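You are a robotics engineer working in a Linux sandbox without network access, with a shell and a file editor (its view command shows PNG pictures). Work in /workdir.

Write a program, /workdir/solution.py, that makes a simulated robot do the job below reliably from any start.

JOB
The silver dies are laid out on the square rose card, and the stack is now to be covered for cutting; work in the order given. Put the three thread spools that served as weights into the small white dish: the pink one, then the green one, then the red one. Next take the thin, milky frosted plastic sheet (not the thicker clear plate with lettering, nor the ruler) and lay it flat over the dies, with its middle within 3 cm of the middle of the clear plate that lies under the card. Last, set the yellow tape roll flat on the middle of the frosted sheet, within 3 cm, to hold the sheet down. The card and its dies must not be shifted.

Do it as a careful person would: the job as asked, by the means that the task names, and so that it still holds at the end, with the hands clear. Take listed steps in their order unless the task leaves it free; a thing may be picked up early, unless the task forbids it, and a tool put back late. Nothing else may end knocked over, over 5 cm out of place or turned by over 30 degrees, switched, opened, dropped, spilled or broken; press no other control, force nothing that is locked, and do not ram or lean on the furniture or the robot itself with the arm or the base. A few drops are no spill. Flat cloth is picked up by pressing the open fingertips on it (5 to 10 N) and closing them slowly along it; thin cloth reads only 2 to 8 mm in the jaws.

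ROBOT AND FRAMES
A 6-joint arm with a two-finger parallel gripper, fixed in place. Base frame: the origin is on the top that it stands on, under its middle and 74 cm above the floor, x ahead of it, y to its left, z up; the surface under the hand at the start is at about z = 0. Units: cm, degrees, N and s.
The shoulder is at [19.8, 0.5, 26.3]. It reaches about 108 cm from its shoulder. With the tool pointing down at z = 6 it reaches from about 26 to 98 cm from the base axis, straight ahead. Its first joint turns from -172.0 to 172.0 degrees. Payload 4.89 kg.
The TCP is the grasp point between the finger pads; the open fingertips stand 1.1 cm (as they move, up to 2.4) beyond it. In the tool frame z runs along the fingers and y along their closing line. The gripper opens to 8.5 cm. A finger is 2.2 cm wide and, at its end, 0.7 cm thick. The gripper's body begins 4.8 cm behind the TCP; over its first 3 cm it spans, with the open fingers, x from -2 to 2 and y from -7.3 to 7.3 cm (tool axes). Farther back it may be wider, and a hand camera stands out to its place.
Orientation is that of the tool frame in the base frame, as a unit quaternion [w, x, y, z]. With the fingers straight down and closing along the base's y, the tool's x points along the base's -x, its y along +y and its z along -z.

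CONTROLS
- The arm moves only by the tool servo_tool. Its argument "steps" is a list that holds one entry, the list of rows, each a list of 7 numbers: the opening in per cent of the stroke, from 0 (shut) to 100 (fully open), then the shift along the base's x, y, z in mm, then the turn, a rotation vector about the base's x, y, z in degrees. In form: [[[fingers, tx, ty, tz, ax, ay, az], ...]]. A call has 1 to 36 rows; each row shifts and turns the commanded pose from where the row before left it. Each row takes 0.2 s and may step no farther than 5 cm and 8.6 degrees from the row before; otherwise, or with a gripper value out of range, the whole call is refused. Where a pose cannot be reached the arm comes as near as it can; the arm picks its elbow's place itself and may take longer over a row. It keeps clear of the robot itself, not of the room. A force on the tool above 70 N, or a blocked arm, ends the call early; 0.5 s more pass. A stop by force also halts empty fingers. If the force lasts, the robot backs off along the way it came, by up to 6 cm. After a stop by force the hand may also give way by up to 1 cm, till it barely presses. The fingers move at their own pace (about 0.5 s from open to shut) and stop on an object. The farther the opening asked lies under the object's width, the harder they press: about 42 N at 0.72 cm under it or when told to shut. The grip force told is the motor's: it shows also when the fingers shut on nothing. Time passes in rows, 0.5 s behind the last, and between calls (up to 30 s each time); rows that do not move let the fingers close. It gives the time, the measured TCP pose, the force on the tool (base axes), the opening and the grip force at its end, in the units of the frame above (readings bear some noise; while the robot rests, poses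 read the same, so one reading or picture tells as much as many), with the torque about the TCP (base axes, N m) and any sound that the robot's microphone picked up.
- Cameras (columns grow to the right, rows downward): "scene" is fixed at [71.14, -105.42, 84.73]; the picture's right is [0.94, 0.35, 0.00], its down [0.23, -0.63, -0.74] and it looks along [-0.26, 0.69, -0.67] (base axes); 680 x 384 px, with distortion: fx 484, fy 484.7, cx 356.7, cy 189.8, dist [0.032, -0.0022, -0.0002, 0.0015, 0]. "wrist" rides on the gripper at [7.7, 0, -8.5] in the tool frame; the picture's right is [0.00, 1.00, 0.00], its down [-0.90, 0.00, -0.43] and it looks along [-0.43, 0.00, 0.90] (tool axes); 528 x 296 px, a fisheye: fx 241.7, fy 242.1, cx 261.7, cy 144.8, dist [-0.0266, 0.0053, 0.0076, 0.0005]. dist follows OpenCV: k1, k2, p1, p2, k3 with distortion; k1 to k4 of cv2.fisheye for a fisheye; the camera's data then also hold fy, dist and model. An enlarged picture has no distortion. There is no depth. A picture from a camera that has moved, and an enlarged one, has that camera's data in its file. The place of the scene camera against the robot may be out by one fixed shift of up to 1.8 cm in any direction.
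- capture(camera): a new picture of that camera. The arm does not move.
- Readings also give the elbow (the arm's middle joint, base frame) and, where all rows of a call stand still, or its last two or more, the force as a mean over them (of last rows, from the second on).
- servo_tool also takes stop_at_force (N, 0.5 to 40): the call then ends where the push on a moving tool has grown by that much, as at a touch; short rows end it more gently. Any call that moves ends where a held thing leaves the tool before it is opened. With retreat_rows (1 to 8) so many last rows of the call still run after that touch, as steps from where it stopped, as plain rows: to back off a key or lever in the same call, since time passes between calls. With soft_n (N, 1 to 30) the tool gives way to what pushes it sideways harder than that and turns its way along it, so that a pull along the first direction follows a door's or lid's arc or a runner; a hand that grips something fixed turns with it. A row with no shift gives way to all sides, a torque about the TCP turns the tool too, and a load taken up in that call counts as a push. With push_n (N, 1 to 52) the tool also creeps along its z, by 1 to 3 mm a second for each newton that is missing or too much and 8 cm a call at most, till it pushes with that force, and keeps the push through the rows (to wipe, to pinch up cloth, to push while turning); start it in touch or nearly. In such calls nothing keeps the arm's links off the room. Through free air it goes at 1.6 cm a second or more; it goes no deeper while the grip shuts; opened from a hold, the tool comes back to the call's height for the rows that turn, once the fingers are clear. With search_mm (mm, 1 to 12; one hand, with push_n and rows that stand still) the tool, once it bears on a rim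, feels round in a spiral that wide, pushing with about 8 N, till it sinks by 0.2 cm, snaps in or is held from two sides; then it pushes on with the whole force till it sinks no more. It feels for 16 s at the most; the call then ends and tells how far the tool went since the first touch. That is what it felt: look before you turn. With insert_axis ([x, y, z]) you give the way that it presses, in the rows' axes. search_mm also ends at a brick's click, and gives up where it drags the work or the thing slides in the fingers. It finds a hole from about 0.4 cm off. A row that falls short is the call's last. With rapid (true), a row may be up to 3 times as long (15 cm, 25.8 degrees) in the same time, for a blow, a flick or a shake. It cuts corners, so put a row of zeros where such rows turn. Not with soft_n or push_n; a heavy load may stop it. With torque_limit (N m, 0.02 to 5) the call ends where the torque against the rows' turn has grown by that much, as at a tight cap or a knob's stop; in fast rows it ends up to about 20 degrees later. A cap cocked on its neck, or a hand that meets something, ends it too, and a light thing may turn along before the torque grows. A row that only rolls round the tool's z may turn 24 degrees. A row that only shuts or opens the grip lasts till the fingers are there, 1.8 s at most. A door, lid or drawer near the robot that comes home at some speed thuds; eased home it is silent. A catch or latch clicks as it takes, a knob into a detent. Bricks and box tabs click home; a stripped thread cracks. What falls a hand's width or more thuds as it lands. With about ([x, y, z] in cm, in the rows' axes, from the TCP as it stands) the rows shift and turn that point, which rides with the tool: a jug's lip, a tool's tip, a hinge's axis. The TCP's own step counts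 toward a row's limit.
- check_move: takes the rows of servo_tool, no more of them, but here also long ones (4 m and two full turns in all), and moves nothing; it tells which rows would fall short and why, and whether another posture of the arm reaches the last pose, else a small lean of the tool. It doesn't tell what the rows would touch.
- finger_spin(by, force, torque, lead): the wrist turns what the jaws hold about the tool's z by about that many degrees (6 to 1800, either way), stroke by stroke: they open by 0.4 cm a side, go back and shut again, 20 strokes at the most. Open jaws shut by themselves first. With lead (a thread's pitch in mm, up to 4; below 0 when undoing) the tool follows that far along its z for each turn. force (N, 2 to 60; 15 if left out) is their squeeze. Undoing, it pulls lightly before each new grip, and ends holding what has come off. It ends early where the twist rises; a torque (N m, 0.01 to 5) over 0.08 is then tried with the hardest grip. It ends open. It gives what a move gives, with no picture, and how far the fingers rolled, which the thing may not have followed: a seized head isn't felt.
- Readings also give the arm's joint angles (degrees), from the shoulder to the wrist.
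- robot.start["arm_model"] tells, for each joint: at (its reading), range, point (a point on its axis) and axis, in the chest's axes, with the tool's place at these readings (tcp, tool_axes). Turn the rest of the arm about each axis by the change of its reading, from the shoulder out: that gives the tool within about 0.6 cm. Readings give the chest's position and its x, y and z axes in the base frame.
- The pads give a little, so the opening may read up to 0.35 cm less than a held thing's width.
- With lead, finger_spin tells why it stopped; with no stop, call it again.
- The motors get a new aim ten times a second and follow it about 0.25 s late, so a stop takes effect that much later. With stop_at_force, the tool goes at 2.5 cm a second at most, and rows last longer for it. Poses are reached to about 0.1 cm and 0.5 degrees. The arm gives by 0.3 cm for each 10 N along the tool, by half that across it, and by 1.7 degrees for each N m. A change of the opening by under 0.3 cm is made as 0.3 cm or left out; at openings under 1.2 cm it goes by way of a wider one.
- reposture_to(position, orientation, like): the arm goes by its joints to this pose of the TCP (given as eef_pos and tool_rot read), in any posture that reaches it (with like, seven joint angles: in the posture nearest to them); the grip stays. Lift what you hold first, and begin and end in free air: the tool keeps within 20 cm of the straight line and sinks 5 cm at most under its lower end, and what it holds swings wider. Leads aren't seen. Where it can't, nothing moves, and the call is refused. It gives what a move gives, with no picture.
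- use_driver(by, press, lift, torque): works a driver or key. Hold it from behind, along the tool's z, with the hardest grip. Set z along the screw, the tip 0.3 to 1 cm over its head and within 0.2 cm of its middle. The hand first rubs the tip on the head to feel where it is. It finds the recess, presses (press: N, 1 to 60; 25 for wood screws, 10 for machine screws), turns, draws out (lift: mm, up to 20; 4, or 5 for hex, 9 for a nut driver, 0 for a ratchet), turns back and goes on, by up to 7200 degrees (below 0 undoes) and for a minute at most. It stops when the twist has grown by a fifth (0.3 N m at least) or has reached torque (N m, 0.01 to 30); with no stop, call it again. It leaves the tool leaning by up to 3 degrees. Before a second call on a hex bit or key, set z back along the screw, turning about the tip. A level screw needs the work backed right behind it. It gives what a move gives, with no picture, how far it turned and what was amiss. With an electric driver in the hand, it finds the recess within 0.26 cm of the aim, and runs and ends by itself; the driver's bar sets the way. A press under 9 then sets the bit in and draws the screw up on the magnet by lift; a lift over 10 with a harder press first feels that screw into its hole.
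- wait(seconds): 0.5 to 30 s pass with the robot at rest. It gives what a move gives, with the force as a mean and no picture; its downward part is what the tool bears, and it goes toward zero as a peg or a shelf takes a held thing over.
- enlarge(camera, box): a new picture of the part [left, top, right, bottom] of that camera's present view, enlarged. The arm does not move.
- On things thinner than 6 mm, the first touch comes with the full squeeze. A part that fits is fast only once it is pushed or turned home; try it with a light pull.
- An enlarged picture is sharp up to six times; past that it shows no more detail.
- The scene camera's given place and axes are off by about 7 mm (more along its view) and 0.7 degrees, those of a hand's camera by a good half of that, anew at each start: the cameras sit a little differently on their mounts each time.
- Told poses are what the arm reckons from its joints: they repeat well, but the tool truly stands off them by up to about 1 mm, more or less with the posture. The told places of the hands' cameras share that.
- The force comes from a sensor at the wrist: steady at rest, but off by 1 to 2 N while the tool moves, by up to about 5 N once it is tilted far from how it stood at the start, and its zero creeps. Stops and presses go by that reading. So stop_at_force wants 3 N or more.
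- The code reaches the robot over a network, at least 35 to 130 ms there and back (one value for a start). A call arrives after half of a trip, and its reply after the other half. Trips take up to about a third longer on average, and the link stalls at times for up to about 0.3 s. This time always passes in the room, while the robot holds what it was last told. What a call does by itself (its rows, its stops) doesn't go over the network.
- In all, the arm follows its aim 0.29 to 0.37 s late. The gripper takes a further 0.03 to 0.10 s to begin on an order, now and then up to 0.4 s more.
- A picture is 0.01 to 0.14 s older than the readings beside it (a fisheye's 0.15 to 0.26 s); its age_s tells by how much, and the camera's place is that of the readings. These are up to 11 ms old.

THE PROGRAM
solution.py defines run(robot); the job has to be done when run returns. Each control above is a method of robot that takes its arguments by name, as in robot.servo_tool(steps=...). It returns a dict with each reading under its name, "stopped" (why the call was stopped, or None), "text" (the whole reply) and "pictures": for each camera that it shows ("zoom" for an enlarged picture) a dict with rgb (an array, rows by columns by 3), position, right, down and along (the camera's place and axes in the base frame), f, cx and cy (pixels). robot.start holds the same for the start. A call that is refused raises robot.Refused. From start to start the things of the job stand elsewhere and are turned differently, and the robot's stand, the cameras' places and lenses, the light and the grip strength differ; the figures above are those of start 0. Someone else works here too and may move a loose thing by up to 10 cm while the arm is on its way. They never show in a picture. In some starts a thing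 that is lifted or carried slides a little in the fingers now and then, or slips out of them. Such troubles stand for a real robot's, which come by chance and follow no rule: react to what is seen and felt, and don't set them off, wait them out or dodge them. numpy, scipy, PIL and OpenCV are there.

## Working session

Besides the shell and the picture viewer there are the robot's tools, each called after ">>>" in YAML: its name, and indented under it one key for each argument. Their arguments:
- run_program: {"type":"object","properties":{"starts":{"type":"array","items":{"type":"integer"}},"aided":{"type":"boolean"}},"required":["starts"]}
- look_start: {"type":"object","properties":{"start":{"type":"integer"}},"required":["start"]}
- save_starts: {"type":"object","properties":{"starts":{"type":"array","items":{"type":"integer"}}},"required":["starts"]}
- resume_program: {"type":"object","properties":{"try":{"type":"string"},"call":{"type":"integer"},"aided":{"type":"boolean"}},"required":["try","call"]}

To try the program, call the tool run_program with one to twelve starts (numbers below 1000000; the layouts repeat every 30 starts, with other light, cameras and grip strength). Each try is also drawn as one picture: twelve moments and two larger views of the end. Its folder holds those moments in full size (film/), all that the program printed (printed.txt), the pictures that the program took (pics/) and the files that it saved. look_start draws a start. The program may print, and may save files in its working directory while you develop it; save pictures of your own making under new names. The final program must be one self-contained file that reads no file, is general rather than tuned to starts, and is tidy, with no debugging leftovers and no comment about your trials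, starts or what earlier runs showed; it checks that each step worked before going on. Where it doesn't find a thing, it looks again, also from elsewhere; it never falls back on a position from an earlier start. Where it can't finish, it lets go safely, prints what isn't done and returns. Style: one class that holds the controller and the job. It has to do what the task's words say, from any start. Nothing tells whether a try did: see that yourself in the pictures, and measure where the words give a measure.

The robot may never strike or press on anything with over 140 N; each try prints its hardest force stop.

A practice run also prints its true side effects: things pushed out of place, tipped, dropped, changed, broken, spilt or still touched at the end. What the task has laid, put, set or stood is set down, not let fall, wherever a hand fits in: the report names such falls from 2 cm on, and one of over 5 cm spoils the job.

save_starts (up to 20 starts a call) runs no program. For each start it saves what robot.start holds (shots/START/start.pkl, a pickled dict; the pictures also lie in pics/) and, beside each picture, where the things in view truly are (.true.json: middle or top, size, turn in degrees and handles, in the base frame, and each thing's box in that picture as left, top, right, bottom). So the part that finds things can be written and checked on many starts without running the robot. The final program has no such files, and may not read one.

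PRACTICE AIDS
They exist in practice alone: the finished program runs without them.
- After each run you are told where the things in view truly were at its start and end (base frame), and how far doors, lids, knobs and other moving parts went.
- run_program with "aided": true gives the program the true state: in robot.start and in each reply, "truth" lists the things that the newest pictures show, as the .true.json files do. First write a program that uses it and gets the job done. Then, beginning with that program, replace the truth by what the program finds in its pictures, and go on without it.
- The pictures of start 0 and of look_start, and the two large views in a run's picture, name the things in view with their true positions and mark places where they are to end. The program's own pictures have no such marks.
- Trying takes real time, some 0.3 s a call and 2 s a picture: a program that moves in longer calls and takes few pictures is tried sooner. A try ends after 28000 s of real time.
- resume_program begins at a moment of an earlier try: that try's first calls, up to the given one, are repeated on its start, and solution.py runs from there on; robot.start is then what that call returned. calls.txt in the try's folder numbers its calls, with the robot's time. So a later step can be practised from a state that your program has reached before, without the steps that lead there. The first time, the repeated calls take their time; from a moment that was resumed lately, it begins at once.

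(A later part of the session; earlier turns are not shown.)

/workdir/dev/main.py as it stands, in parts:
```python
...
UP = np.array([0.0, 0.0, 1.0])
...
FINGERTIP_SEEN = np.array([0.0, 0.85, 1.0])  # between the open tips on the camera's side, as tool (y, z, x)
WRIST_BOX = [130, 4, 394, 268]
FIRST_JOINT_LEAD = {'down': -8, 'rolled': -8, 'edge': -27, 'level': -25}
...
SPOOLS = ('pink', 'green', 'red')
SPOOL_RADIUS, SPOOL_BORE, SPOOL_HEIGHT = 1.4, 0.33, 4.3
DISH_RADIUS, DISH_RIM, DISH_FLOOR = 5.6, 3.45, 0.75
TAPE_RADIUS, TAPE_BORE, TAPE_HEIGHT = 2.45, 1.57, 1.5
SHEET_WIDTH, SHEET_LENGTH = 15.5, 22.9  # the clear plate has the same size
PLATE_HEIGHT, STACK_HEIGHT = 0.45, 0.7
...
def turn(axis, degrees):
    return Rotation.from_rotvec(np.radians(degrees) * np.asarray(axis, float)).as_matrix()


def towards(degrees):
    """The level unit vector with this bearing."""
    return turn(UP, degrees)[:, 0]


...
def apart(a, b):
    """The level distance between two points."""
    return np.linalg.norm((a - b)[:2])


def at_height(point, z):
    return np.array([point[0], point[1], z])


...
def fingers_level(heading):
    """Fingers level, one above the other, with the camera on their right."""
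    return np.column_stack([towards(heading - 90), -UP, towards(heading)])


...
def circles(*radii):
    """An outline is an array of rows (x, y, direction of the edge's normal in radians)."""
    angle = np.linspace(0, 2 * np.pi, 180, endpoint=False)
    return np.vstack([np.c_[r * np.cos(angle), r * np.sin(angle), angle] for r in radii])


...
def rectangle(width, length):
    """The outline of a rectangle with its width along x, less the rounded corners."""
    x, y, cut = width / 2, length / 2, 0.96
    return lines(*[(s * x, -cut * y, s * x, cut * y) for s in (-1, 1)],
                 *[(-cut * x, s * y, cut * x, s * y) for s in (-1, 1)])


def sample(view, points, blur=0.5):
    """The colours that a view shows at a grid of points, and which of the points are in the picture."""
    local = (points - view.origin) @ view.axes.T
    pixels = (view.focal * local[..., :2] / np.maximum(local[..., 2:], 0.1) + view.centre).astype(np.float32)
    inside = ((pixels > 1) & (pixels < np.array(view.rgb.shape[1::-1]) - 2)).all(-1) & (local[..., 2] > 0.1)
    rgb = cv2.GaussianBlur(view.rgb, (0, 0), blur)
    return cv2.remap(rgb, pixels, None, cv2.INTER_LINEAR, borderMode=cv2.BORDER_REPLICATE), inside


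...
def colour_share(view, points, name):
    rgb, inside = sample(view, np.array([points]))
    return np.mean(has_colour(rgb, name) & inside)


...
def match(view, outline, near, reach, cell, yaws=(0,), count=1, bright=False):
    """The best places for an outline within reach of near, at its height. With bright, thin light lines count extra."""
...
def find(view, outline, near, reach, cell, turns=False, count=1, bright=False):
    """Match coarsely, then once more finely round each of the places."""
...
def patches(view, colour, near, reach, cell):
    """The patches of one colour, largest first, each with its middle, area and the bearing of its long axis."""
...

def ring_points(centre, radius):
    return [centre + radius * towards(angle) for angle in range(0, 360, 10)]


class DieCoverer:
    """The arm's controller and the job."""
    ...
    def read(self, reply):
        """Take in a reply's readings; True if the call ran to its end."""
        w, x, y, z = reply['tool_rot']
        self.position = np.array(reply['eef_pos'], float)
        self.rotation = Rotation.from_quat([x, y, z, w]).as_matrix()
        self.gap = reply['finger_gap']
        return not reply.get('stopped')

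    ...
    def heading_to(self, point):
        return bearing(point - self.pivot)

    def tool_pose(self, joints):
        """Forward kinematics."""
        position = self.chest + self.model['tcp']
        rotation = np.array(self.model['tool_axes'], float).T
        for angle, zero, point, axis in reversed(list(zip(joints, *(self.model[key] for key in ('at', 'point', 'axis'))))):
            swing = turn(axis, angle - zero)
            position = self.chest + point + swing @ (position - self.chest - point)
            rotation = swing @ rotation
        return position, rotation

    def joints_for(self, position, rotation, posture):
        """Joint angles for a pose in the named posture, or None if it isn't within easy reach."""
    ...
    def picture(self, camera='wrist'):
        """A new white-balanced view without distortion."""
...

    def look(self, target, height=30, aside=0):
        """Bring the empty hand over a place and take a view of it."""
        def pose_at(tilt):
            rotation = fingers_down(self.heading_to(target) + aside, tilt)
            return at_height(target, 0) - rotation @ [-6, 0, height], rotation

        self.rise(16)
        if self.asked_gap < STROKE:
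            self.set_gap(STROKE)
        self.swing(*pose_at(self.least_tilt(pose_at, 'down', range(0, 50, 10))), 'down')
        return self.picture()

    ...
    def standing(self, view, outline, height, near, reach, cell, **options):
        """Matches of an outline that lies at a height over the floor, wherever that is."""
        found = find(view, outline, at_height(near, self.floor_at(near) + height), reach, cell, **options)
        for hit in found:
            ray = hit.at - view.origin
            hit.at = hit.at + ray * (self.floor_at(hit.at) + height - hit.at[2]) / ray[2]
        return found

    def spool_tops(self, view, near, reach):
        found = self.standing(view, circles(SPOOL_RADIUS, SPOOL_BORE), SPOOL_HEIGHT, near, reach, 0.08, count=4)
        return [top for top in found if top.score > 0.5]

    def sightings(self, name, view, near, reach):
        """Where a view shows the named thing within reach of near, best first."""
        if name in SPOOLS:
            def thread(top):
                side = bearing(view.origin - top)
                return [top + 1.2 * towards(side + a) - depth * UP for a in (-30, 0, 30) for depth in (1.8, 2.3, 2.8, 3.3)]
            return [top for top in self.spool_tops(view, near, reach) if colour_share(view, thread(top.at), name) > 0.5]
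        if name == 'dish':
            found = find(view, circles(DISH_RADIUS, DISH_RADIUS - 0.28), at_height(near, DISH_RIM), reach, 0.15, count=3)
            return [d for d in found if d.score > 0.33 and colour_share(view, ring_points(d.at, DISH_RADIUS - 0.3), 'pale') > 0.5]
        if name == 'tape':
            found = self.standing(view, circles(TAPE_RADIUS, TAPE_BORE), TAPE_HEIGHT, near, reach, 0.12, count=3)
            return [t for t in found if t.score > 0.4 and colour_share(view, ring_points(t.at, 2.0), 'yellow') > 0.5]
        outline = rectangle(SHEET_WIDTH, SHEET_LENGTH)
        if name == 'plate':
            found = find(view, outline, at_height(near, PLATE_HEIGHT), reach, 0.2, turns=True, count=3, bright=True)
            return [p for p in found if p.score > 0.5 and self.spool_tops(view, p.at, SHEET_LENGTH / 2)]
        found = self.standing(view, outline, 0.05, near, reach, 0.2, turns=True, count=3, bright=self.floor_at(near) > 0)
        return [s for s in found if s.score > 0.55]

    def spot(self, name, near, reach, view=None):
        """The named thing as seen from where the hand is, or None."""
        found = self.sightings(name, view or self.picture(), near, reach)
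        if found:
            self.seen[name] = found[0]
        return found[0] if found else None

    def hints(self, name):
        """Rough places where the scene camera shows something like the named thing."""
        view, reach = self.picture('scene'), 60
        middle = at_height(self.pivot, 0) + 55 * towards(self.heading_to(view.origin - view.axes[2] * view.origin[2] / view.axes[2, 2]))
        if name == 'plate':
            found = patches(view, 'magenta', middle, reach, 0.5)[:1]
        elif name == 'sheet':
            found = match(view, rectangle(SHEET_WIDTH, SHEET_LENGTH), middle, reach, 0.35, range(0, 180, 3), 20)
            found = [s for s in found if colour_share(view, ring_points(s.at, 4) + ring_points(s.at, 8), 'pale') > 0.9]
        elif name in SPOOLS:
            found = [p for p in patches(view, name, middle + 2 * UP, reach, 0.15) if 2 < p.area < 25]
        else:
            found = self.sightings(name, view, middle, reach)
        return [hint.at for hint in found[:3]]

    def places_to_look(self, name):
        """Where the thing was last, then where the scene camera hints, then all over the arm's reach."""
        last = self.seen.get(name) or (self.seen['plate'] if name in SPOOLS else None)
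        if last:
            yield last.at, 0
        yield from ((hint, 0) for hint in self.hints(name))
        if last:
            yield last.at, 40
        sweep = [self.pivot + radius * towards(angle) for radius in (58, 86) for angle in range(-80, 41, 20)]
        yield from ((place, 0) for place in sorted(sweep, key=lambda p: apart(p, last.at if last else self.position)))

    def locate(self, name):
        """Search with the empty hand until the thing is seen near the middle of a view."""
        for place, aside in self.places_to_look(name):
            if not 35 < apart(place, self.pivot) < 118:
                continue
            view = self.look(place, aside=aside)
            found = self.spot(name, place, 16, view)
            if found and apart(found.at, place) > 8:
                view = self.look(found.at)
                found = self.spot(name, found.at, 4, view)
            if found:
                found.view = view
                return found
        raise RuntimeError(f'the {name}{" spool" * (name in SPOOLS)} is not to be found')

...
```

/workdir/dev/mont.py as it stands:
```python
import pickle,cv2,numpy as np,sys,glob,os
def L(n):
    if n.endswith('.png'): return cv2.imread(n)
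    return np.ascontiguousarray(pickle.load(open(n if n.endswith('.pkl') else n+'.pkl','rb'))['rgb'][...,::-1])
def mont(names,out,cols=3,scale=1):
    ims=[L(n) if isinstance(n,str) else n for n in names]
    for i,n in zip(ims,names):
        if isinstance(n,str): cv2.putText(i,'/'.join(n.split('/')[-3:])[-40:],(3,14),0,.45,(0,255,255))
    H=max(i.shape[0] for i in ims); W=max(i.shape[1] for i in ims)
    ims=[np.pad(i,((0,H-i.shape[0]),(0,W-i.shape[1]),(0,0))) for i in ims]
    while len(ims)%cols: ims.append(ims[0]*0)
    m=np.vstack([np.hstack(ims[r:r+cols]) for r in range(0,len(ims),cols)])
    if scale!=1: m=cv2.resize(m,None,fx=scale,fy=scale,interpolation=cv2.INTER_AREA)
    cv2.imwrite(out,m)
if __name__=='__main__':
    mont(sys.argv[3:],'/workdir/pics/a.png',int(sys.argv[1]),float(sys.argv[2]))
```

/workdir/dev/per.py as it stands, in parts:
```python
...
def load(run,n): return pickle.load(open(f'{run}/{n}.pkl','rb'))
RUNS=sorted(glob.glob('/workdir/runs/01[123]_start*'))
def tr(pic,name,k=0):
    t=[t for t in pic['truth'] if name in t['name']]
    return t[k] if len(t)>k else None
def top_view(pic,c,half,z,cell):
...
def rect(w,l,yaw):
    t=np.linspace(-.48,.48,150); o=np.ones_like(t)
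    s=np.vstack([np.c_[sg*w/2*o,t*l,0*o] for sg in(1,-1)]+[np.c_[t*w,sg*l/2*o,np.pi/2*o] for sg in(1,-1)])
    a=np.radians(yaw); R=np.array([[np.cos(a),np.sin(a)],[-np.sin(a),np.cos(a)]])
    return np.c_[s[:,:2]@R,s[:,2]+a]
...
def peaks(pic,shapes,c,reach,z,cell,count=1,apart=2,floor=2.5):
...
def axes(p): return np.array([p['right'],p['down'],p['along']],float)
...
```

View /workdir/pics/a.png

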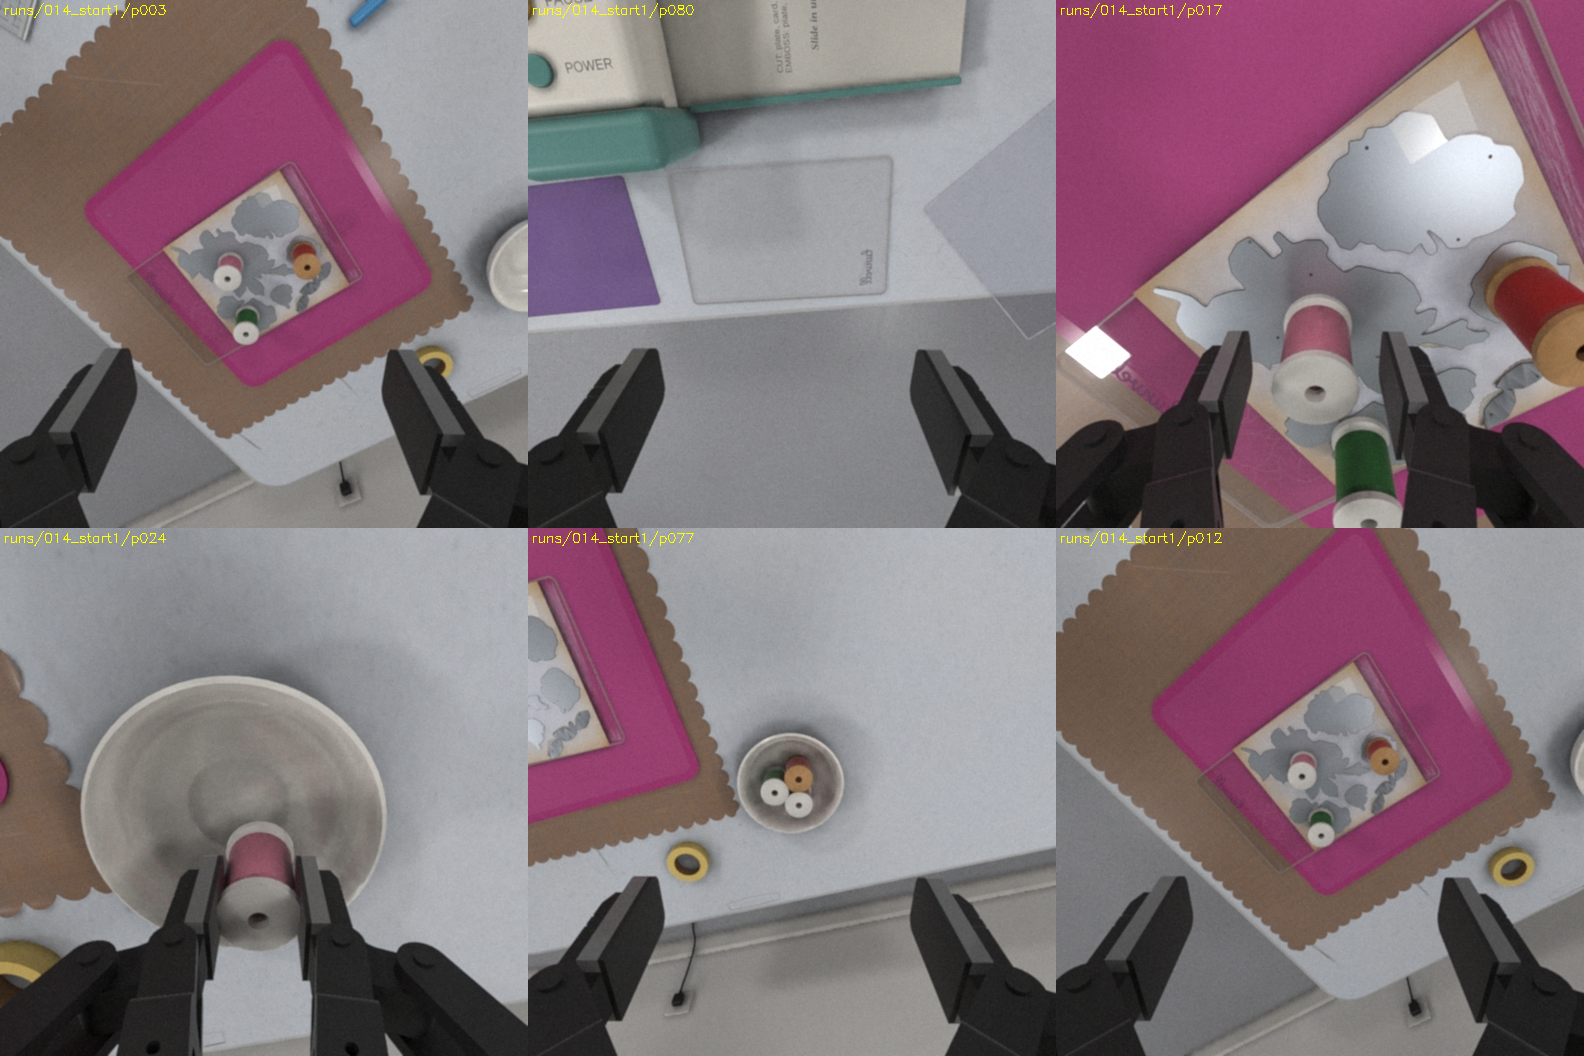

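```bash
cd /workdir/dev && python3 - <<'E'
from per import *
import json
def cue(p,T):
    c=np.array(T['centre']); a=np.radians(T['yaw']); R=np.array([[np.cos(a),-np.sin(a)],[np.sin(a),np.cos(a)]])
    q=peaks(p,[rect(15.5,22.9,T['yaw']+d) for d in(-2,0,2)],c,5,.05,.2)
    if not q: return [np.nan]*4
    c=q[0][1]
    img,ok,P=top_view(p,c,17,.05,.2); L=np.abs((P[...,:2]-c[:2])@R)-[7.75,11.45]; d=L.max(2); on=ok&(P[...,1]>-67)
    i=np.median(img[on&(d<-.6)&(d>-2)],0); o=np.median(img[on&(d>.6)&(d<2)],0); r=np.log(i/o)
    return [r.mean(),r[2]-r[0],r[1]-(r[0]+r[2])/2,q[0][0]]
A={'shim':[],'smooth':[]}
for s in range(40):
    st=pickle.load(open(f'/workdir/shots/{s}/start.pkl','rb')); p=st['pictures']['scene']; p['truth']=json.load(open(f'/workdir/shots/{s}/pics/000_scene.true.json'))['things']
    for n in A:
        T=tr(p,n)
        if T: A[n].append(cue(p,T))
A['w']=[cue(p,tr(p,'shim')) for p in (load(r,'sheet') for r in RUNS)]
p=load('../runs/014_start1','p080'); A['wp']=[cue(p,tr(p,'smooth'))]
np.set_printoptions(precision=3)
for n,a in A.items(): print(n,len(a)); print(np.nanpercentile(a,[0,10,50,90,100],axis=0))
E
```

```text
shim 40
[[-0.132  0.004 -0.018  0.179]
 [-0.123  0.011 -0.015  0.38 ]
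 [-0.104  0.015 -0.012  0.469]
 [-0.091  0.022 -0.01   0.594]
 [-0.042  0.028 -0.002  0.654]]
smooth 10
[[-0.099 -0.037 -0.025  0.166]
 [-0.07  -0.023 -0.006  0.293]
 [-0.029 -0.017 -0.002  0.445]
 [ 0.076  0.006 -0.     0.65 ]
 [ 0.078  0.007  0.007  0.664]]
w 26
[[-0.124  0.012 -0.016  0.554]
 [-0.112  0.013 -0.014  0.616]
 [-0.104  0.016 -0.013  0.651]
 [-0.098  0.024 -0.01   0.689]
 [-0.094  0.029 -0.008  0.697]]
wp 1
[[-0.074 -0.022 -0.003  0.802]
 [-0.074 -0.022 -0.003  0.802]
 [-0.074 -0.022 -0.003  0.802]
 [-0.074 -0.022 -0.003  0.802]
 [-0.074 -0.022 -0.003  0.802]]
```

```bash
cd /workdir/dev && cat > off.py <<'E'
import pickle,glob,numpy as np,cv2
from types import SimpleNamespace
import main as M
np.set_printoptions(precision=3,suppress=True,linewidth=200)
def view(f,off=None):
    p=pickle.load(open(f if f.endswith('.pkl') else f+'.pkl','rb')); rgb=p['rgb'].astype(np.float32); w=rgb.min(2); white=np.median(rgb[w>=np.percentile(w,80)],0)
    v=SimpleNamespace(rgb=rgb*(white.mean()/white),origin=np.array(p['position'],float),axes=np.array([p['right'],p['down'],p['along']],float),focal=p['f'],centre=np.array([p['cx'],p['cy']]),p=p)
    off=p.get('off') if off is None else off
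    if off is not None and p.get('cam','wrist')=='wrist': v.origin=p['tcp']+off@v.axes
    return v
def tr(v,name,k=0):
    t=[t for t in v.p['truth'] if name in t['name']]; return t[k] if len(t)>k else None
OLD=sorted(glob.glob('/workdir/runs/01[123]_start*'))
E
python3 - <<'E'
from off import *
def haze(v,c,yaw):
    t=[]
    for g in(-1.2,1.2):
        o=M.rectangle(15.5+g,22.9+g); P=c+np.c_[o[:,:2],0*o[:,0]]@M.turn(M.UP,yaw).T
        rgb,ins=M.sample(v,P[None],3); t.append((np.log(rgb[0,:,2]/rgb[0,:,0]),ins[0]))
    return np.percentile((t[0][0]-t[1][0])[t[0][1]&t[1][1]],[15,25,35,50])
for n,name in(('v0','stack'),('v1','stack'),('v2','stack'),('laid','shim'),('end','shim'),('sheet','shim')):
    A=[]
    for r in OLD:
        v=view(f'{r}/{n}',np.load(r+'/m.npy')); T=tr(v,name)
        if r.endswith('19') and n=='end': continue
        A.append(haze(v,np.array(T.get('centre') or T['top']),T['yaw']))
    print(n,np.min(A,0),np.max(A,0))
v=view('../runs/014_start1/p080'); T=tr(v,'smooth'); print(haze(v,np.array(T['centre']),T['yaw']))
for n in(3,7,12):
    v=view('../runs/014_start1/p%03d'%n); T=tr(v,'stack'); print(haze(v,np.array(T['top']),T['yaw']))
E
```

```text
v0 [-0.02  -0.004  0.001  0.014] [0.034 0.053 0.059 0.07 ]
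v1 [-0.017 -0.002  0.004  0.031] [0.018 0.023 0.041 0.086]
v2 [-0.02  -0.002  0.009  0.032] [0.012 0.037 0.046 0.067]
laid [0.021 0.061 0.084 0.109] [0.103 0.115 0.129 0.213]
end [0.003 0.019 0.043 0.088] [0.078 0.108 0.118 0.149]
sheet [0.008 0.009 0.01  0.012] [0.023 0.024 0.024 0.025]
[-0.024 -0.022 -0.022 -0.02 ]
[0.009 0.02  0.027 0.048]
[0.023 0.031 0.04  0.067]
[0.007 0.024 0.029 0.045]
```

```bash
cd /workdir/dev && python3 - <<'E'
import re
s=open('main.py').read()
s=s.replace("WRIST_BOX = [130, 4, 394, 268]","WRIST_BOX = [146, 2, 378, 234]")
s=s.replace('''def ring_points(centre, radius):''','''def haze(view, hit):
    """How much milkier (bluer) things look just inside a sheet-sized rectangle than just outside it."""
    outlines = np.array([rectangle(SHEET_WIDTH + grow, SHEET_LENGTH + grow) for grow in (-1.2, 1.2)])
    rgb, inside = sample(view, hit.at + (outlines * [1, 1, 0]) @ turn(UP, hit.yaw).T, 0.3 * view.focal / np.linalg.norm(hit.at - view.origin))
    blue = np.log((rgb[..., 2] + 1) / (rgb[..., 0] + 1))
    return np.median((blue[0] - blue[1])[inside.all(0)]) if inside.all(0).any() else -1


def is_pale(view, centre):
    return colour_share(view, ring_points(centre, 4) + ring_points(centre, 8), 'pale') > 0.85


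def ring_points(centre, radius):''')
a=s.index("        outline = rectangle(SHEET_WIDTH, SHEET_LENGTH)\n        if name == 'plate'"); b=s.index("    def spot(")
s=s[:a]+'''        outline = rectangle(SHEET_WIDTH, SHEET_LENGTH)
        if name == 'plate':
            found = find(view, outline, at_height(near, PLATE_HEIGHT), reach, 0.2, turns=True, count=2, bright=True)
            return [p for p in found if p.score > 0.38 and self.spool_tops(view, p.at, SHEET_LENGTH / 2)]
        # The sheet's rim is a light line over dark things and a faint step on the bare table. Its haze tells it from
        # the clear plates.
        plate = self.seen['plate']
        light, faint = (self.standing(view, outline, 0.05, near, reach, 0.2, turns=True, count=2, bright=b) for b in (True, False))
        found = [s for s in light if s.score > 0.38] + [s for s in faint if s.score > 0.52 and is_pale(view, s.at)]
        return [s for s in found if haze(view, s) > (haze(plate.view, plate) + 0.025 if apart(s.at, plate.at) < 2 else 0)]

'''+s[b:]
s=s.replace("""        view, reach = self.picture('scene'), 60
        middle = at_height(self.pivot, 0) + 55 * towards(self.heading_to(view.origin - view.axes[2] * view.origin[2] / view.axes[2, 2]))
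""","""        view, reach = self.picture('scene'), 65
        middle = view.origin - view.axes[2] * view.origin[2] / view.axes[2, 2]
""")
s=s.replace("""            found = [s for s in found if colour_share(view, ring_points(s.at, 4) + ring_points(s.at, 8), 'pale') > 0.9]
""","""            found = sorted((s for s in found if is_pale(view, s.at)), key=lambda s: -s.score * (haze(view, s) > 0))
""")
s=s.replace("def look(self, target, height=30, aside=0):","def look(self, target, ahead, aside=0):").replace('''take a view of it."""''','''take a view of it, the more slanted the farther ahead of the hand it lies."""''').replace("rotation @ [-6, 0, height]","rotation @ [-ahead, 0, 27]")
s=s.replace("""        for place, aside in self.places_to_look(name):""","""        ahead = 2 if name in ('plate', 'sheet') else 8
        for place, aside in self.places_to_look(name):""").replace("self.look(place, aside=aside)","self.look(place, ahead, aside)").replace("self.look(found.at)","self.look(found.at, ahead)")
open('main.py','w').write(s)
E
cat > t_hint.py <<'E'
from off import *
import json
for s in range(40):
    st=pickle.load(open(f'/workdir/shots/{s}/start.pkl','rb')); p=st['pictures']['scene']; T=json.load(open(f'/workdir/shots/{s}/pics/000_scene.true.json'))['things']
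    K=np.array([[p['f'],0,p['cx']],[0,p['fy'],p['cy']],[0,0,1]]); K2=K.copy(); K2[1,1]=p['f']; q=dict(p,rgb=cv2.undistort(p['rgb'],K,np.array(p['dist']),None,K2))
    class R:
        start=st
        def enlarge(**k): return {'pictures':{'zoom':q}}
    j=M.DieCoverer(R); o=[]; mid=p['position']-p['along']*p['position'][2]/p['along'][2]
    for name,t,k in(('plate','stack',0),('dish','dish',0),('tape','washi',0),('sheet','shim',0),('pink','spool',0),('green','spool',1),('red','spool',2)):
        t=[a for a in T if t in a['name']]
        if len(t)<=k: o.append('-'); continue
        c=np.array(t[k].get('centre') or t[k]['top']); o.append(name+str([round(M.apart(h,c)) for h in j.hints(name)]).replace(' ','')+('!' if M.apart(mid,c)>55 else ''))
    print(s,*o)
E
python3 t_hint.py
```

```text
0 plate[3] dish[1,85] tape[1] sheet[1,61,62] pink[9,12,14] green[134,2] red[1]
1 plate[5] dish[2] tape[2] sheet[1,40,69] pink[2] green[93,90,2] red[]
2 plate[7] dish[3] tape[2] sheet[2,96,71] pink[12,16,16] green[90] red[2]
3 plate[6] dish[1] tape[1]! sheet[2,92,55] pink[11,20,10] green[111,1] red[1]
4 plate[7] dish[1] tape[1] sheet[1,68,90] pink[7,12,18] green[1] red[]
5 plate[7] dish[2] tape[1] sheet[3,61,95] pink[12,15,1] green[84,88] red[1]
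6 plate[6] dish[1,84] tape[] sheet[70,62,1] pink[10,18,13] green[90,0] red[1]
7 plate[9] dish[3] tape[3] sheet[4,94,72] pink[13,3,15] green[84,2,88] red[]
8 plate[5] dish[2] tape[2] sheet[30,71,48] pink[12,2,16] green[98,93,2] red[]
9 plate[7] dish[4] tape[] sheet[65,51,50] pink[13,6,11] green[6,72] red[]
10 plate[4] dish[2] tape[3] sheet[5,81,49] pink[17,11,4] green[4] red[]
11 plate[6] dish[79,4] tape[] sheet[55,62,71] pink[8,3,15] green[3,89] red[]
12 plate[6] dish[2] tape[3] sheet[68,81,3] pink[11,10,8] green[74,74,3] red[]
13 plate[6] dish[2,78] tape[] sheet[29,57,71] pink[10,20,17] green[72,79,65] red[1]
14 plate[8] dish[3] tape[2] sheet[4,92,46] pink[11,13,2] green[88,92,107] red[2]
15 plate[7] dish[] tape[] sheet[69,1,32] pink[10,12,11] green[72,1] red[]
16 plate[5] dish[1,91] tape[1] sheet[92,1,20] pink[16,10,12] green[90,78] red[1]
17 plate[6] dish[0] tape[0] sheet[1,92,56] pink[10,0,14] green[117,83,87] red[]
18 plate[7] dish[1] tape[] sheet[58,26,2] pink[11,14] green[108,93,83] red[]
19 plate[6] dish[1] tape[1] sheet[1,62,94] pink[10,15,1] green[83,87] red[1]
20 plate[7] dish[0,58] tape[0] sheet[1,77,93] pink[11,14] green[116] red[]
21 plate[7] dish[1] tape[] sheet[68,68,1] pink[10,15,19] green[86,91] red[1]
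22 plate[6] dish[] tape[] sheet[59,69,0] pink[16,17,1] green[75,80,1] red[0]
23 plate[11] dish[87,2] tape[] sheet[1,18,43] pink[8,12,1] green[87,1,106] red[]
24 plate[11] dish[5] tape[4]! sheet[5,14,96] pink[21,14,15] green[4] red[4]
25 plate[8] dish[2] tape[2] sheet[67,3,92] pink[11,2,13] green[2] red[2]
26 plate[8] dish[3] tape[2] sheet[3,95,82] pink[12,20,2] green[83,88,2] red[2]
27 plate[6] dish[1] tape[] sheet[1,69,64] pink[0,6,11] green[1,72] red[]
28 plate[7] dish[3] tape[] sheet[91,5,60] pink[10,12,12] green[] red[]
29 plate[5] dish[1] tape[0] sheet[50,0,69] pink[12,15] green[77,79,82] red[1]
30 plate[9] dish[4] tape[3] sheet[3,78,58] pink[13,2,13] green[2] red[]
31 plate[9] dish[2] tape[] sheet[1,29,70] pink[1] green[93,81,98] red[2]
32 plate[5] dish[3,105] tape[3] sheet[67,4,79] pink[9,3,12] green[89,87,3] red[]
33 plate[7] dish[6] tape[] sheet[3,75,34] pink[20,6,20] green[6,86] red[6]
34 plate[7] dish[2] tape[2] sheet[3,93,66] pink[12,2,14] green[85,89,1] red[]
35 plate[5] dish[1] tape[0] sheet[68,2,16] pink[11,14,0] green[107,100,104] red[]
36 plate[6] dish[1,71] tape[1] sheet[1,70,26] pink[11,15,1] green[88,84,105] red[1]
37 plate[12] dish[80] tape[] sheet[0,70,53] pink[10,10,13] green[89,1] red[1]
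38 plate[6] dish[1] tape[1] sheet[92,1,8] pink[10,10,13] green[90,1] red[1]
39 plate[5] dish[90,1] tape[] sheet[70,94,59] pink[16,10,13] green[89,1,127] red[1]
```

```bash
cd /workdir/dev && python3 - <<'E'
from off import *
import json
for s in (6,9,11,13,15,18,21,22,23,0,1):
    st=pickle.load(open(f'/workdir/shots/{s}/start.pkl','rb')); p=st['pictures']['scene']; T=json.load(open(f'/workdir/shots/{s}/pics/000_scene.true.json'))['things']
    class R:
        start=st
        def enlarge(**k): return {'pictures':{'zoom':p}}
    j=M.DieCoverer(R); v=j.picture('scene'); o=[]
    for n,out,z,cell,r in(('washi',M.circles(2.45,1.57),1.5,.12,2),('dish',M.circles(5.6,5.32),3.45,.15,5.3)):
        c=M.at_height([t for t in T if n in t['name']][0]['centre'],z); h=M.find(v,out,c,8,cell)[0]
        rgb,_=M.sample(v,np.array([M.ring_points(h.at,r)])); m=np.median(rgb[0],0); o+=[n,round(float(h.score),2),m[1:]/m[0]]
    print(s,*o)
E
```

```text
6 washi 0.49 [0.875 0.588] dish 0.38 [0.976 0.929]
9 washi 0.55 [0.869 0.581] dish 0.58 [0.967 0.925]
11 washi 0.37 [0.903 0.661] dish 0.34 [0.991 0.98 ]
13 washi 0.39 [0.901 0.644] dish 0.37 [0.997 0.97 ]
15 washi 0.48 [0.872 0.586] dish 0.32 [0.969 0.905]
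18 washi 0.61 [0.875 0.566] dish 0.54 [0.971 0.922]
21 washi 0.4 [0.895 0.623] dish 0.53 [0.973 0.933]
22 washi 0.37 [0.893 0.634] dish 0.31 [0.988 0.933]
23 washi 0.58 [0.886 0.576] dish 0.36 [0.991 0.967]
0 washi 0.63 [0.861 0.533] dish 0.51 [0.974 0.943]
1 washi 0.62 [0.868 0.544] dish 0.7 [0.959 0.905]
```

```bash
cd /workdir/dev && python3 - <<'E'
s=open('main.py').read()
a=s.index("        if name == 'plate':\n            found = patches"); b=s.index("    def places_to_look")
s=s[:a]+'''        if name == 'plate':
            found = patches(view, 'magenta', middle, reach, 0.5)[:1]
        elif name in SPOOLS:
            found = [p for p in patches(view, name, middle + 2 * UP, reach, 0.15) if 2 < p.area < 25]
        elif name == 'sheet':
            found = match(view, SHEET_OUTLINE, middle, reach, 0.35, range(0, 180, 3), 30)
            found = [s for s in found if is_pale(view, s.at) and haze(view, s) > -0.005]
        else:
            outline, height = (DISH_OUTLINE, DISH_RIM) if name == 'dish' else (TAPE_OUTLINE, TAPE_HEIGHT)
            found = match(view, outline, middle + height * UP, reach, 0.22, count=8)
        return [hint.at for hint in found if self.in_range(hint.at)][:4]

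'''+s[b:]
s=s.replace('''    def tool_pose(self''','''    def in_range(self, point):
        return 35 < apart(point, self.pivot) < 115 and abs(self.heading_to(point)) < 95

    def tool_pose(self''').replace("if not 35 < apart(place, self.pivot) < 118:","if not self.in_range(place):")
s=s.replace('''def sample(view''','''SPOOL_OUTLINE = circles(SPOOL_RADIUS, SPOOL_BORE)
DISH_OUTLINE = circles(DISH_RADIUS, DISH_RADIUS - 0.28)
TAPE_OUTLINE = circles(TAPE_RADIUS, TAPE_BORE)
SHEET_OUTLINE = rectangle(SHEET_WIDTH, SHEET_LENGTH)


def sample(view''')
h,t=s.split('def sample(view')
t=t.replace('circles(SPOOL_RADIUS, SPOOL_BORE)','SPOOL_OUTLINE').replace('circles(DISH_RADIUS, DISH_RADIUS - 0.28)','DISH_OUTLINE').replace('circles(TAPE_RADIUS, TAPE_BORE)','TAPE_OUTLINE').replace("        outline = rectangle(SHEET_WIDTH, SHEET_LENGTH)\n","").replace("find(view, outline, at_height(near, PLATE","find(view, SHEET_OUTLINE, at_height(near, PLATE").replace("self.standing(view, outline, 0.05","self.standing(view, SHEET_OUTLINE, 0.05")
open('main.py','w').write(h+'def sample(view'+t)
E
sed -i "s/,('pink','spool',0),('green','spool',1),('red','spool',2)//" t_hint.py; python3 t_hint.py | paste - - ; cat main.py hook.py > ../solution.py
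```

```text
0 plate[3] dish[1,5,4,70] tape[1,2,1,23] sheet[1,77,91,24]	1 plate[5] dish[1,2,26,1] tape[2,1,28,22] sheet[1,30,69,57]
2 plate[7] dish[3,0,41,3] tape[2,2,25,22] sheet[32,2,96,71]	3 plate[6] dish[1,4,6,40] tape[1,2,51,1]! sheet[2,92,95,55]
4 plate[7] dish[1,2,47,36] tape[1,1,30,1] sheet[1,68,90,101]	5 plate[7] dish[2,2,37,42] tape[1,1,27,34] sheet[3,95,57,74]
6 plate[6] dish[1,3,34,28] tape[1,1,25,28] sheet[70,32,86,1]	7 plate[9] dish[3,1,29,33] tape[3,30,2,3] sheet[4,94,72,69]
8 plate[5] dish[2,4,25,27] tape[2,2,25,28] sheet[71,3,60,11]	9 plate[7] dish[4,1,48,15] tape[4,38,43,4] sheet[65,8,90,67]
10 plate[4] dish[2,2,4,45] tape[3,3,27,33] sheet[5,81,71,69]	11 plate[6] dish[79,4,7] tape[4,22,26,4] sheet[55,27,71,2]
12 plate[6] dish[2,1,38,39] tape[3,40,2,32] sheet[68,81,3,7]	13 plate[6] dish[2,47,46] tape[2,21,2,19] sheet[29,71,5,59]
14 plate[8] dish[3,2,4,45] tape[2,2,38,27] sheet[4,92,85,6]	15 plate[7] dish[1,3,37,40] tape[0,1,25,23] sheet[31,69,1,32]
16 plate[5] dish[1,4,7,83] tape[1,2,2,35] sheet[92,1,20,8]	17 plate[6] dish[0,3,49,53] tape[0,1,25,1] sheet[1,92,84,56]
18 plate[7] dish[1,2,42,23] tape[1,1,29,28] sheet[2,92,9,81]	19 plate[6] dish[1,3,30,50] tape[1,1,28,1] sheet[1,94,9,19]
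20 plate[7] dish[0,2,58,3] tape[0,44,27,1] sheet[1,32,93,81]	21 plate[7] dish[1,4,39,3] tape[1,1,25,21] sheet[68,68,1,71]
22 plate[6] dish[1,4] tape[1,0,26,36] sheet[29,59,69,0]	23 plate[11] dish[2,8,55,5] tape[1,1,23,23] sheet[1,18,91,9]
24 plate[11] dish[5,3,0,44] tape[4,3,54,27]! sheet[5,14,96,23]	25 plate[8] dish[2,3,46,48] tape[2,32,1,29] sheet[67,3,92,70]
26 plate[8] dish[3,1,42,2] tape[2,1,27,33] sheet[3,95,82,73]	27 plate[6] dish[1,3,43,2] tape[1,1,28,32] sheet[1,69,86,10]
28 plate[7] dish[2,3,48,10] tape[3,3,25,3] sheet[91,66,5,84]	29 plate[5] dish[1,2,46,52] tape[0,28,32,25] sheet[89,0,69,9]
30 plate[9] dish[3,39,3,43] tape[3,2,21,30] sheet[3,78,58,10]	31 plate[9] dish[2,2,3,90] tape[2,20,23,1] sheet[1,29,19,70]
32 plate[5] dish[3,2,43,4] tape[3,36,2,27] sheet[67,4,13,79]	33 plate[7] dish[7,4,41,3] tape[7,16,7,34] sheet[27,3,15,75]
34 plate[7] dish[2,1,40,44] tape[2,27,2,1] sheet[3,93,80,8]	35 plate[5] dish[1,2,43,68] tape[0,35,25,28] sheet[68,2,16,105]
36 plate[6] dish[1,1,70,26] tape[1,2,1,31] sheet[1,70,68,94]	37 plate[12] dish[1,4,2,26] tape[1,25,28,23] sheet[47,0,70,30]
38 plate[6] dish[2,4,35,30] tape[1,26,2,86] sheet[92,1,8,57]	39 plate[5] dish[1,3,56,6] tape[1,1,34,89] sheet[31,70,94,1]
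```

>>> run_program:
  starts: [1,12]
  aided: true

```text
start 1: the program ran to its end; ended at 216 s after 119 calls; force stops 0; side effects: none; picture: runs/015_start1/film.png
truly, at the start (base frame, cm): thread spool middle [67.7, -48.3, 2.8], turned 0.0 degrees; small white dish middle [86.0, -21.0, 1.8], turned 7.0 degrees; thread spool middle [74.1, -50.7, 2.8], turned 0.0 degrees; thread spool middle [71.3, -41.0, 2.8], turned 0.0 degrees; frosted plastic shim middle [27.6, -61.0, 0.0], turned 38.0 degrees; stack of plate, topper and dies top [69.9, -48.2, 0.7], turned -1.0 degrees; washi tape roll middle [93.5, -35.9, 0.8], turned 18.0 degrees; clear grid ruler middle [32.6, -36.5, 0.1], turned 113.0 degrees; blue ball stylus middle [55.8, -20.6, 0.5], turned 3.0 degrees
truly, at the end (base frame, cm): thread spool middle [87.7, -20.5, 2.9], turned 24.0 degrees; small white dish middle [86.1, -21.0, 1.8], turned 7.0 degrees; thread spool middle [85.9, -22.6, 2.9], turned 53.0 degrees; thread spool middle [85.0, -19.7, 2.9], turned -13.0 degrees; frosted plastic shim middle [27.6, -61.0, 0.0], turned 38.0 degrees; stack of plate, topper and dies top [69.9, -48.2, 0.7], turned -1.0 degrees; washi tape roll middle [93.5, -35.9, 0.8], turned 18.0 degrees; smooth top plate middle [-0.5, -58.5, 0.2], turned 89.0 degrees; clear grid ruler middle [32.6, -36.5, 0.1], turned 113.0 degrees
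Not done: laying the sheet on the dies, setting the tape roll on the sheet (the sheet could not be laid on the dies).

start 12: the program ran to its end; ended at 114 s after 80 calls; force stops 0; side effects: none; picture: runs/015_start12/film.png
truly, at the start (base frame, cm): thread spool middle [62.7, -48.3, 2.8], turned 0.0 degrees; small white dish middle [88.2, -14.1, 1.8], turned -4.0 degrees; thread spool middle [69.1, -50.7, 2.8], turned 0.0 degrees; thread spool middle [66.3, -41.0, 2.8], turned 0.0 degrees; frosted plastic shim middle [22.6, -61.0, 0.0], turned 38.0 degrees; stack of plate, topper and dies top [64.9, -48.2, 0.7], turned -1.0 degrees; washi tape roll middle [94.5, -34.4, 0.8], turned -178.0 degrees; smooth top plate middle [-5.5, -58.5, 0.2], turned 89.0 degrees; clear grid ruler middle [27.6, -36.5, 0.1], turned 113.0 degrees
truly, at the end (base frame, cm): thread spool middle [89.8, -13.5, 2.9], turned 34.0 degrees; small white dish middle [88.2, -14.1, 1.8], turned -4.0 degrees; thread spool middle [88.0, -15.7, 2.9], turned 62.0 degrees; thread spool middle [87.0, -13.0, 2.9], turned -10.0 degrees; frosted plastic shim middle [22.6, -61.0, 0.0], turned 38.0 degrees; stack of plate, topper and dies top [64.9, -48.2, 0.7], turned -1.0 degrees; washi tape roll middle [94.5, -34.4, 0.8], turned -178.0 degrees; clear grid ruler middle [27.6, -36.5, 0.1], turned 113.0 degrees; smooth top plate middle [-5.5, -58.5, 0.2], turned 89.0 degrees
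Not done: laying the sheet on the dies, setting the tape roll on the sheet (the sheet could not be laid on the dies).
```

```bash
cd /workdir/runs; sed -n '/cover_dies/,$p' 015_start1/log.txt | cut -c1-220 | head -24; echo; sed -n '/cover_dies/,$p' 015_start12/log.txt | cut -c1-220 | head -20
```

```text
76 cover_dies/locate/places_to_look/hints/picture PIC scene
77 cover_dies/locate/look/swing 106.4 p [13.27, -78.88, 27.04] F [0.6, 1.0, -1.1] gap 8.53 
78 cover_dies/locate/look/picture PIC wrist
      find 11.4 [ 14.87 -75.64]129:0.17 [  5.86 -79.05]0:0.11
      find 11.4 [ 10.24 -80.16]0:0.21 [  0.93 -79.89]178:0.16
   see sheet []
79 cover_dies/locate/look/swing 110.5 p [27.61, -60.11, 26.99] F [0.0, 0.8, 0.1] gap 8.53 
80 cover_dies/locate/look/picture PIC wrist
      find 11.4 [ 27.72 -60.69]38:0.45 [ 18.71 -56.47]179:0.17
      find 11.4 [ 27.72 -60.7 ]38:0.69 [ 18.9  -56.47]180:0.33
   see sheet [(array([ 27.72, -60.69,   0.05]), 38.0, 0.45), (array([ 27.72, -60.7 ,   0.05]), 38.0, 0.69)]
      find 15.0 [ 42.49 -67.99]89:0.80 [ 31.56 -67.95]90:0.72 [ 24.9  -67.93]90:0.72 [ 17.5  -67.92]90:0.62 [ 33.3  -55.25]38:0.49 [ 37.61 -60.67]38:0.45
81 cover_dies/take_sheet/set_gap 116.3 p [27.57, -60.2, 26.98] F [-0.2, 0.8, 0.1] gap 3.8 
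82 _run_code/cover_dies/take_sheet/swing 119.3 p [20.82, -71.31, 14.1] F [-0.3, 1.1, -2.9] gap 3.8 
83 cover_dies/take_sheet/move 125.4 p [20.81, -71.29, 1.51] F [-1.7, 0.1, -1.3] gap 3.8 STOP stopped in row 8: the force on the tool changed by as much as was aske
84 cover_dies/take_sheet/move 126.3 p [20.81, -71.26, 1.51] F [-1.1, -0.5, -0.1] gap 3.8 
85 cover_dies/locate/look/rise/move 128.7 p [20.83, -71.29, 16.0] F [-1.3, 1.2, -2.8] gap 3.8 
86 cover_dies/locate/look/set_gap 130.4 p [20.83, -71.28, 15.97] F [-1.3, 1.3, -2.8] gap 8.47 
87 cover_dies/locate/look/swing 133.4 p [27.01, -58.84, 27.1] F [0.0, 1.5, -0.7] gap 8.47 
88 cover_dies/locate/look/picture PIC wrist
      find 11.4 [ 27.68 -60.74]38:0.43 [ 18.67 -56.51]180:0.16
      find 11.4 [ 27.68 -60.74]38:0.66 [ 18.71 -56.51]180:0.32
   see sheet [(array([ 27.68, -60.74,   0.05]), 38.0, 0.43), (array([ 27.68, -60.74,   0.05]), 38.0, 0.66)]
89 cover_dies/take_sheet/set_gap 137.4 p [27.0, -58.83, 27.07] F [0.2, 1.2, -1.0] gap 3.75 

76 cover_dies/locate/places_to_look/hints/picture PIC scene
77 cover_dies/locate/look/swing 108.2 p [65.83, -74.46, 24.69] F [-0.3, 1.3, -2.3] gap 8.48 
78 cover_dies/locate/look/picture PIC wrist
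      find 11.4 [ 85.01 -82.43]180:0.25 [ 81.31 -76.77]90:0.23
      find 11.4 [ 85.06 -82.39]180:0.38 [ 78.21 -77.75]83:0.23
   see sheet []
79 cover_dies/locate/look/swing 113.4 p [20.37, -60.98, 26.95] F [0.4, -0.1, -0.4] gap 8.48 
80 cover_dies/locate/look/picture PIC wrist
      find 11.4 [ 22.58 -60.86]38:0.42 [ 13.55 -56.73]179:0.15
      find 11.4 [ 22.58 -60.87]38:0.66 [ 13.62 -56.71]180:0.30
   see sheet [(array([ 22.58, -60.86,   0.05]), 38.0, 0.42), (array([ 22.58, -60.87,   0.05]), 38.0, 0.66)]
      find 15.0 [ 33.65 -68.16]89:0.67 [ 14.44 -68.13]90:0.64 [ 24.69 -68.17]90:0.61 [ 31.02 -59.03]38:0.51 [ 26.96 -53.83]38:0.51 [ 12.86 -61.15]38:0.49
offset [  0.14  -3.5  -11.24] cpu 12.125745387
```

```bash
cd /workdir/dev; python3 mont.py 3 1 ../runs/015_start1/p080 ../runs/015_start12/p080 ../runs/015_start12/p003; python3 - <<'E'
from off import *
st=pickle.load(open('/workdir/shots/1/start.pkl','rb'))
class R: start=st
j=M.DieCoverer(R)
for h in (12,16,20):
  for y in(-72,-72.5,-73,-74):
    print(h,y,[None if q is None else round(q[3]) for q in (j.joints_for(np.array([x,y,z]),M.fingers_level(h),'edge') for x in(10.9,16.9,21.9,26.9,32) for z in(.05,14))])
E
```

```text
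12 -72 [25, 34, 32, 39, 35, 42, 37, 43, 37, 43]
12 -72.5 [22, 32, 29, 37, 33, 40, 34, 41, 34, 42]
12 -73 [18, 29, 26, 35, 30, 38, 32, 39, 32, 39]
12 -74 [None, 23, 19, 30, 25, 33, 27, 35, 27, 35]
16 -72 [12, 26, 23, 32, 27, 35, 29, 37, 29, 37]
16 -72.5 [None, 22, 19, 30, 23, 33, 26, 34, 26, 34]
16 -73 [None, 18, 15, 27, 20, 30, 23, 32, 23, 32]
16 -74 [None, None, None, 20, 12, 24, 13, 26, 15, 26]
20 -72 [None, 14, None, 23, 15, 27, 18, 29, 18, 28]
20 -72.5 [None, None, None, 19, None, 24, 12, 26, 12, 25]
20 -73 [None, None, None, 15, None, 20, None, 22, None, 22]
20 -74 [None, None, None, None, None, 13, None, 14, None, 12]
```

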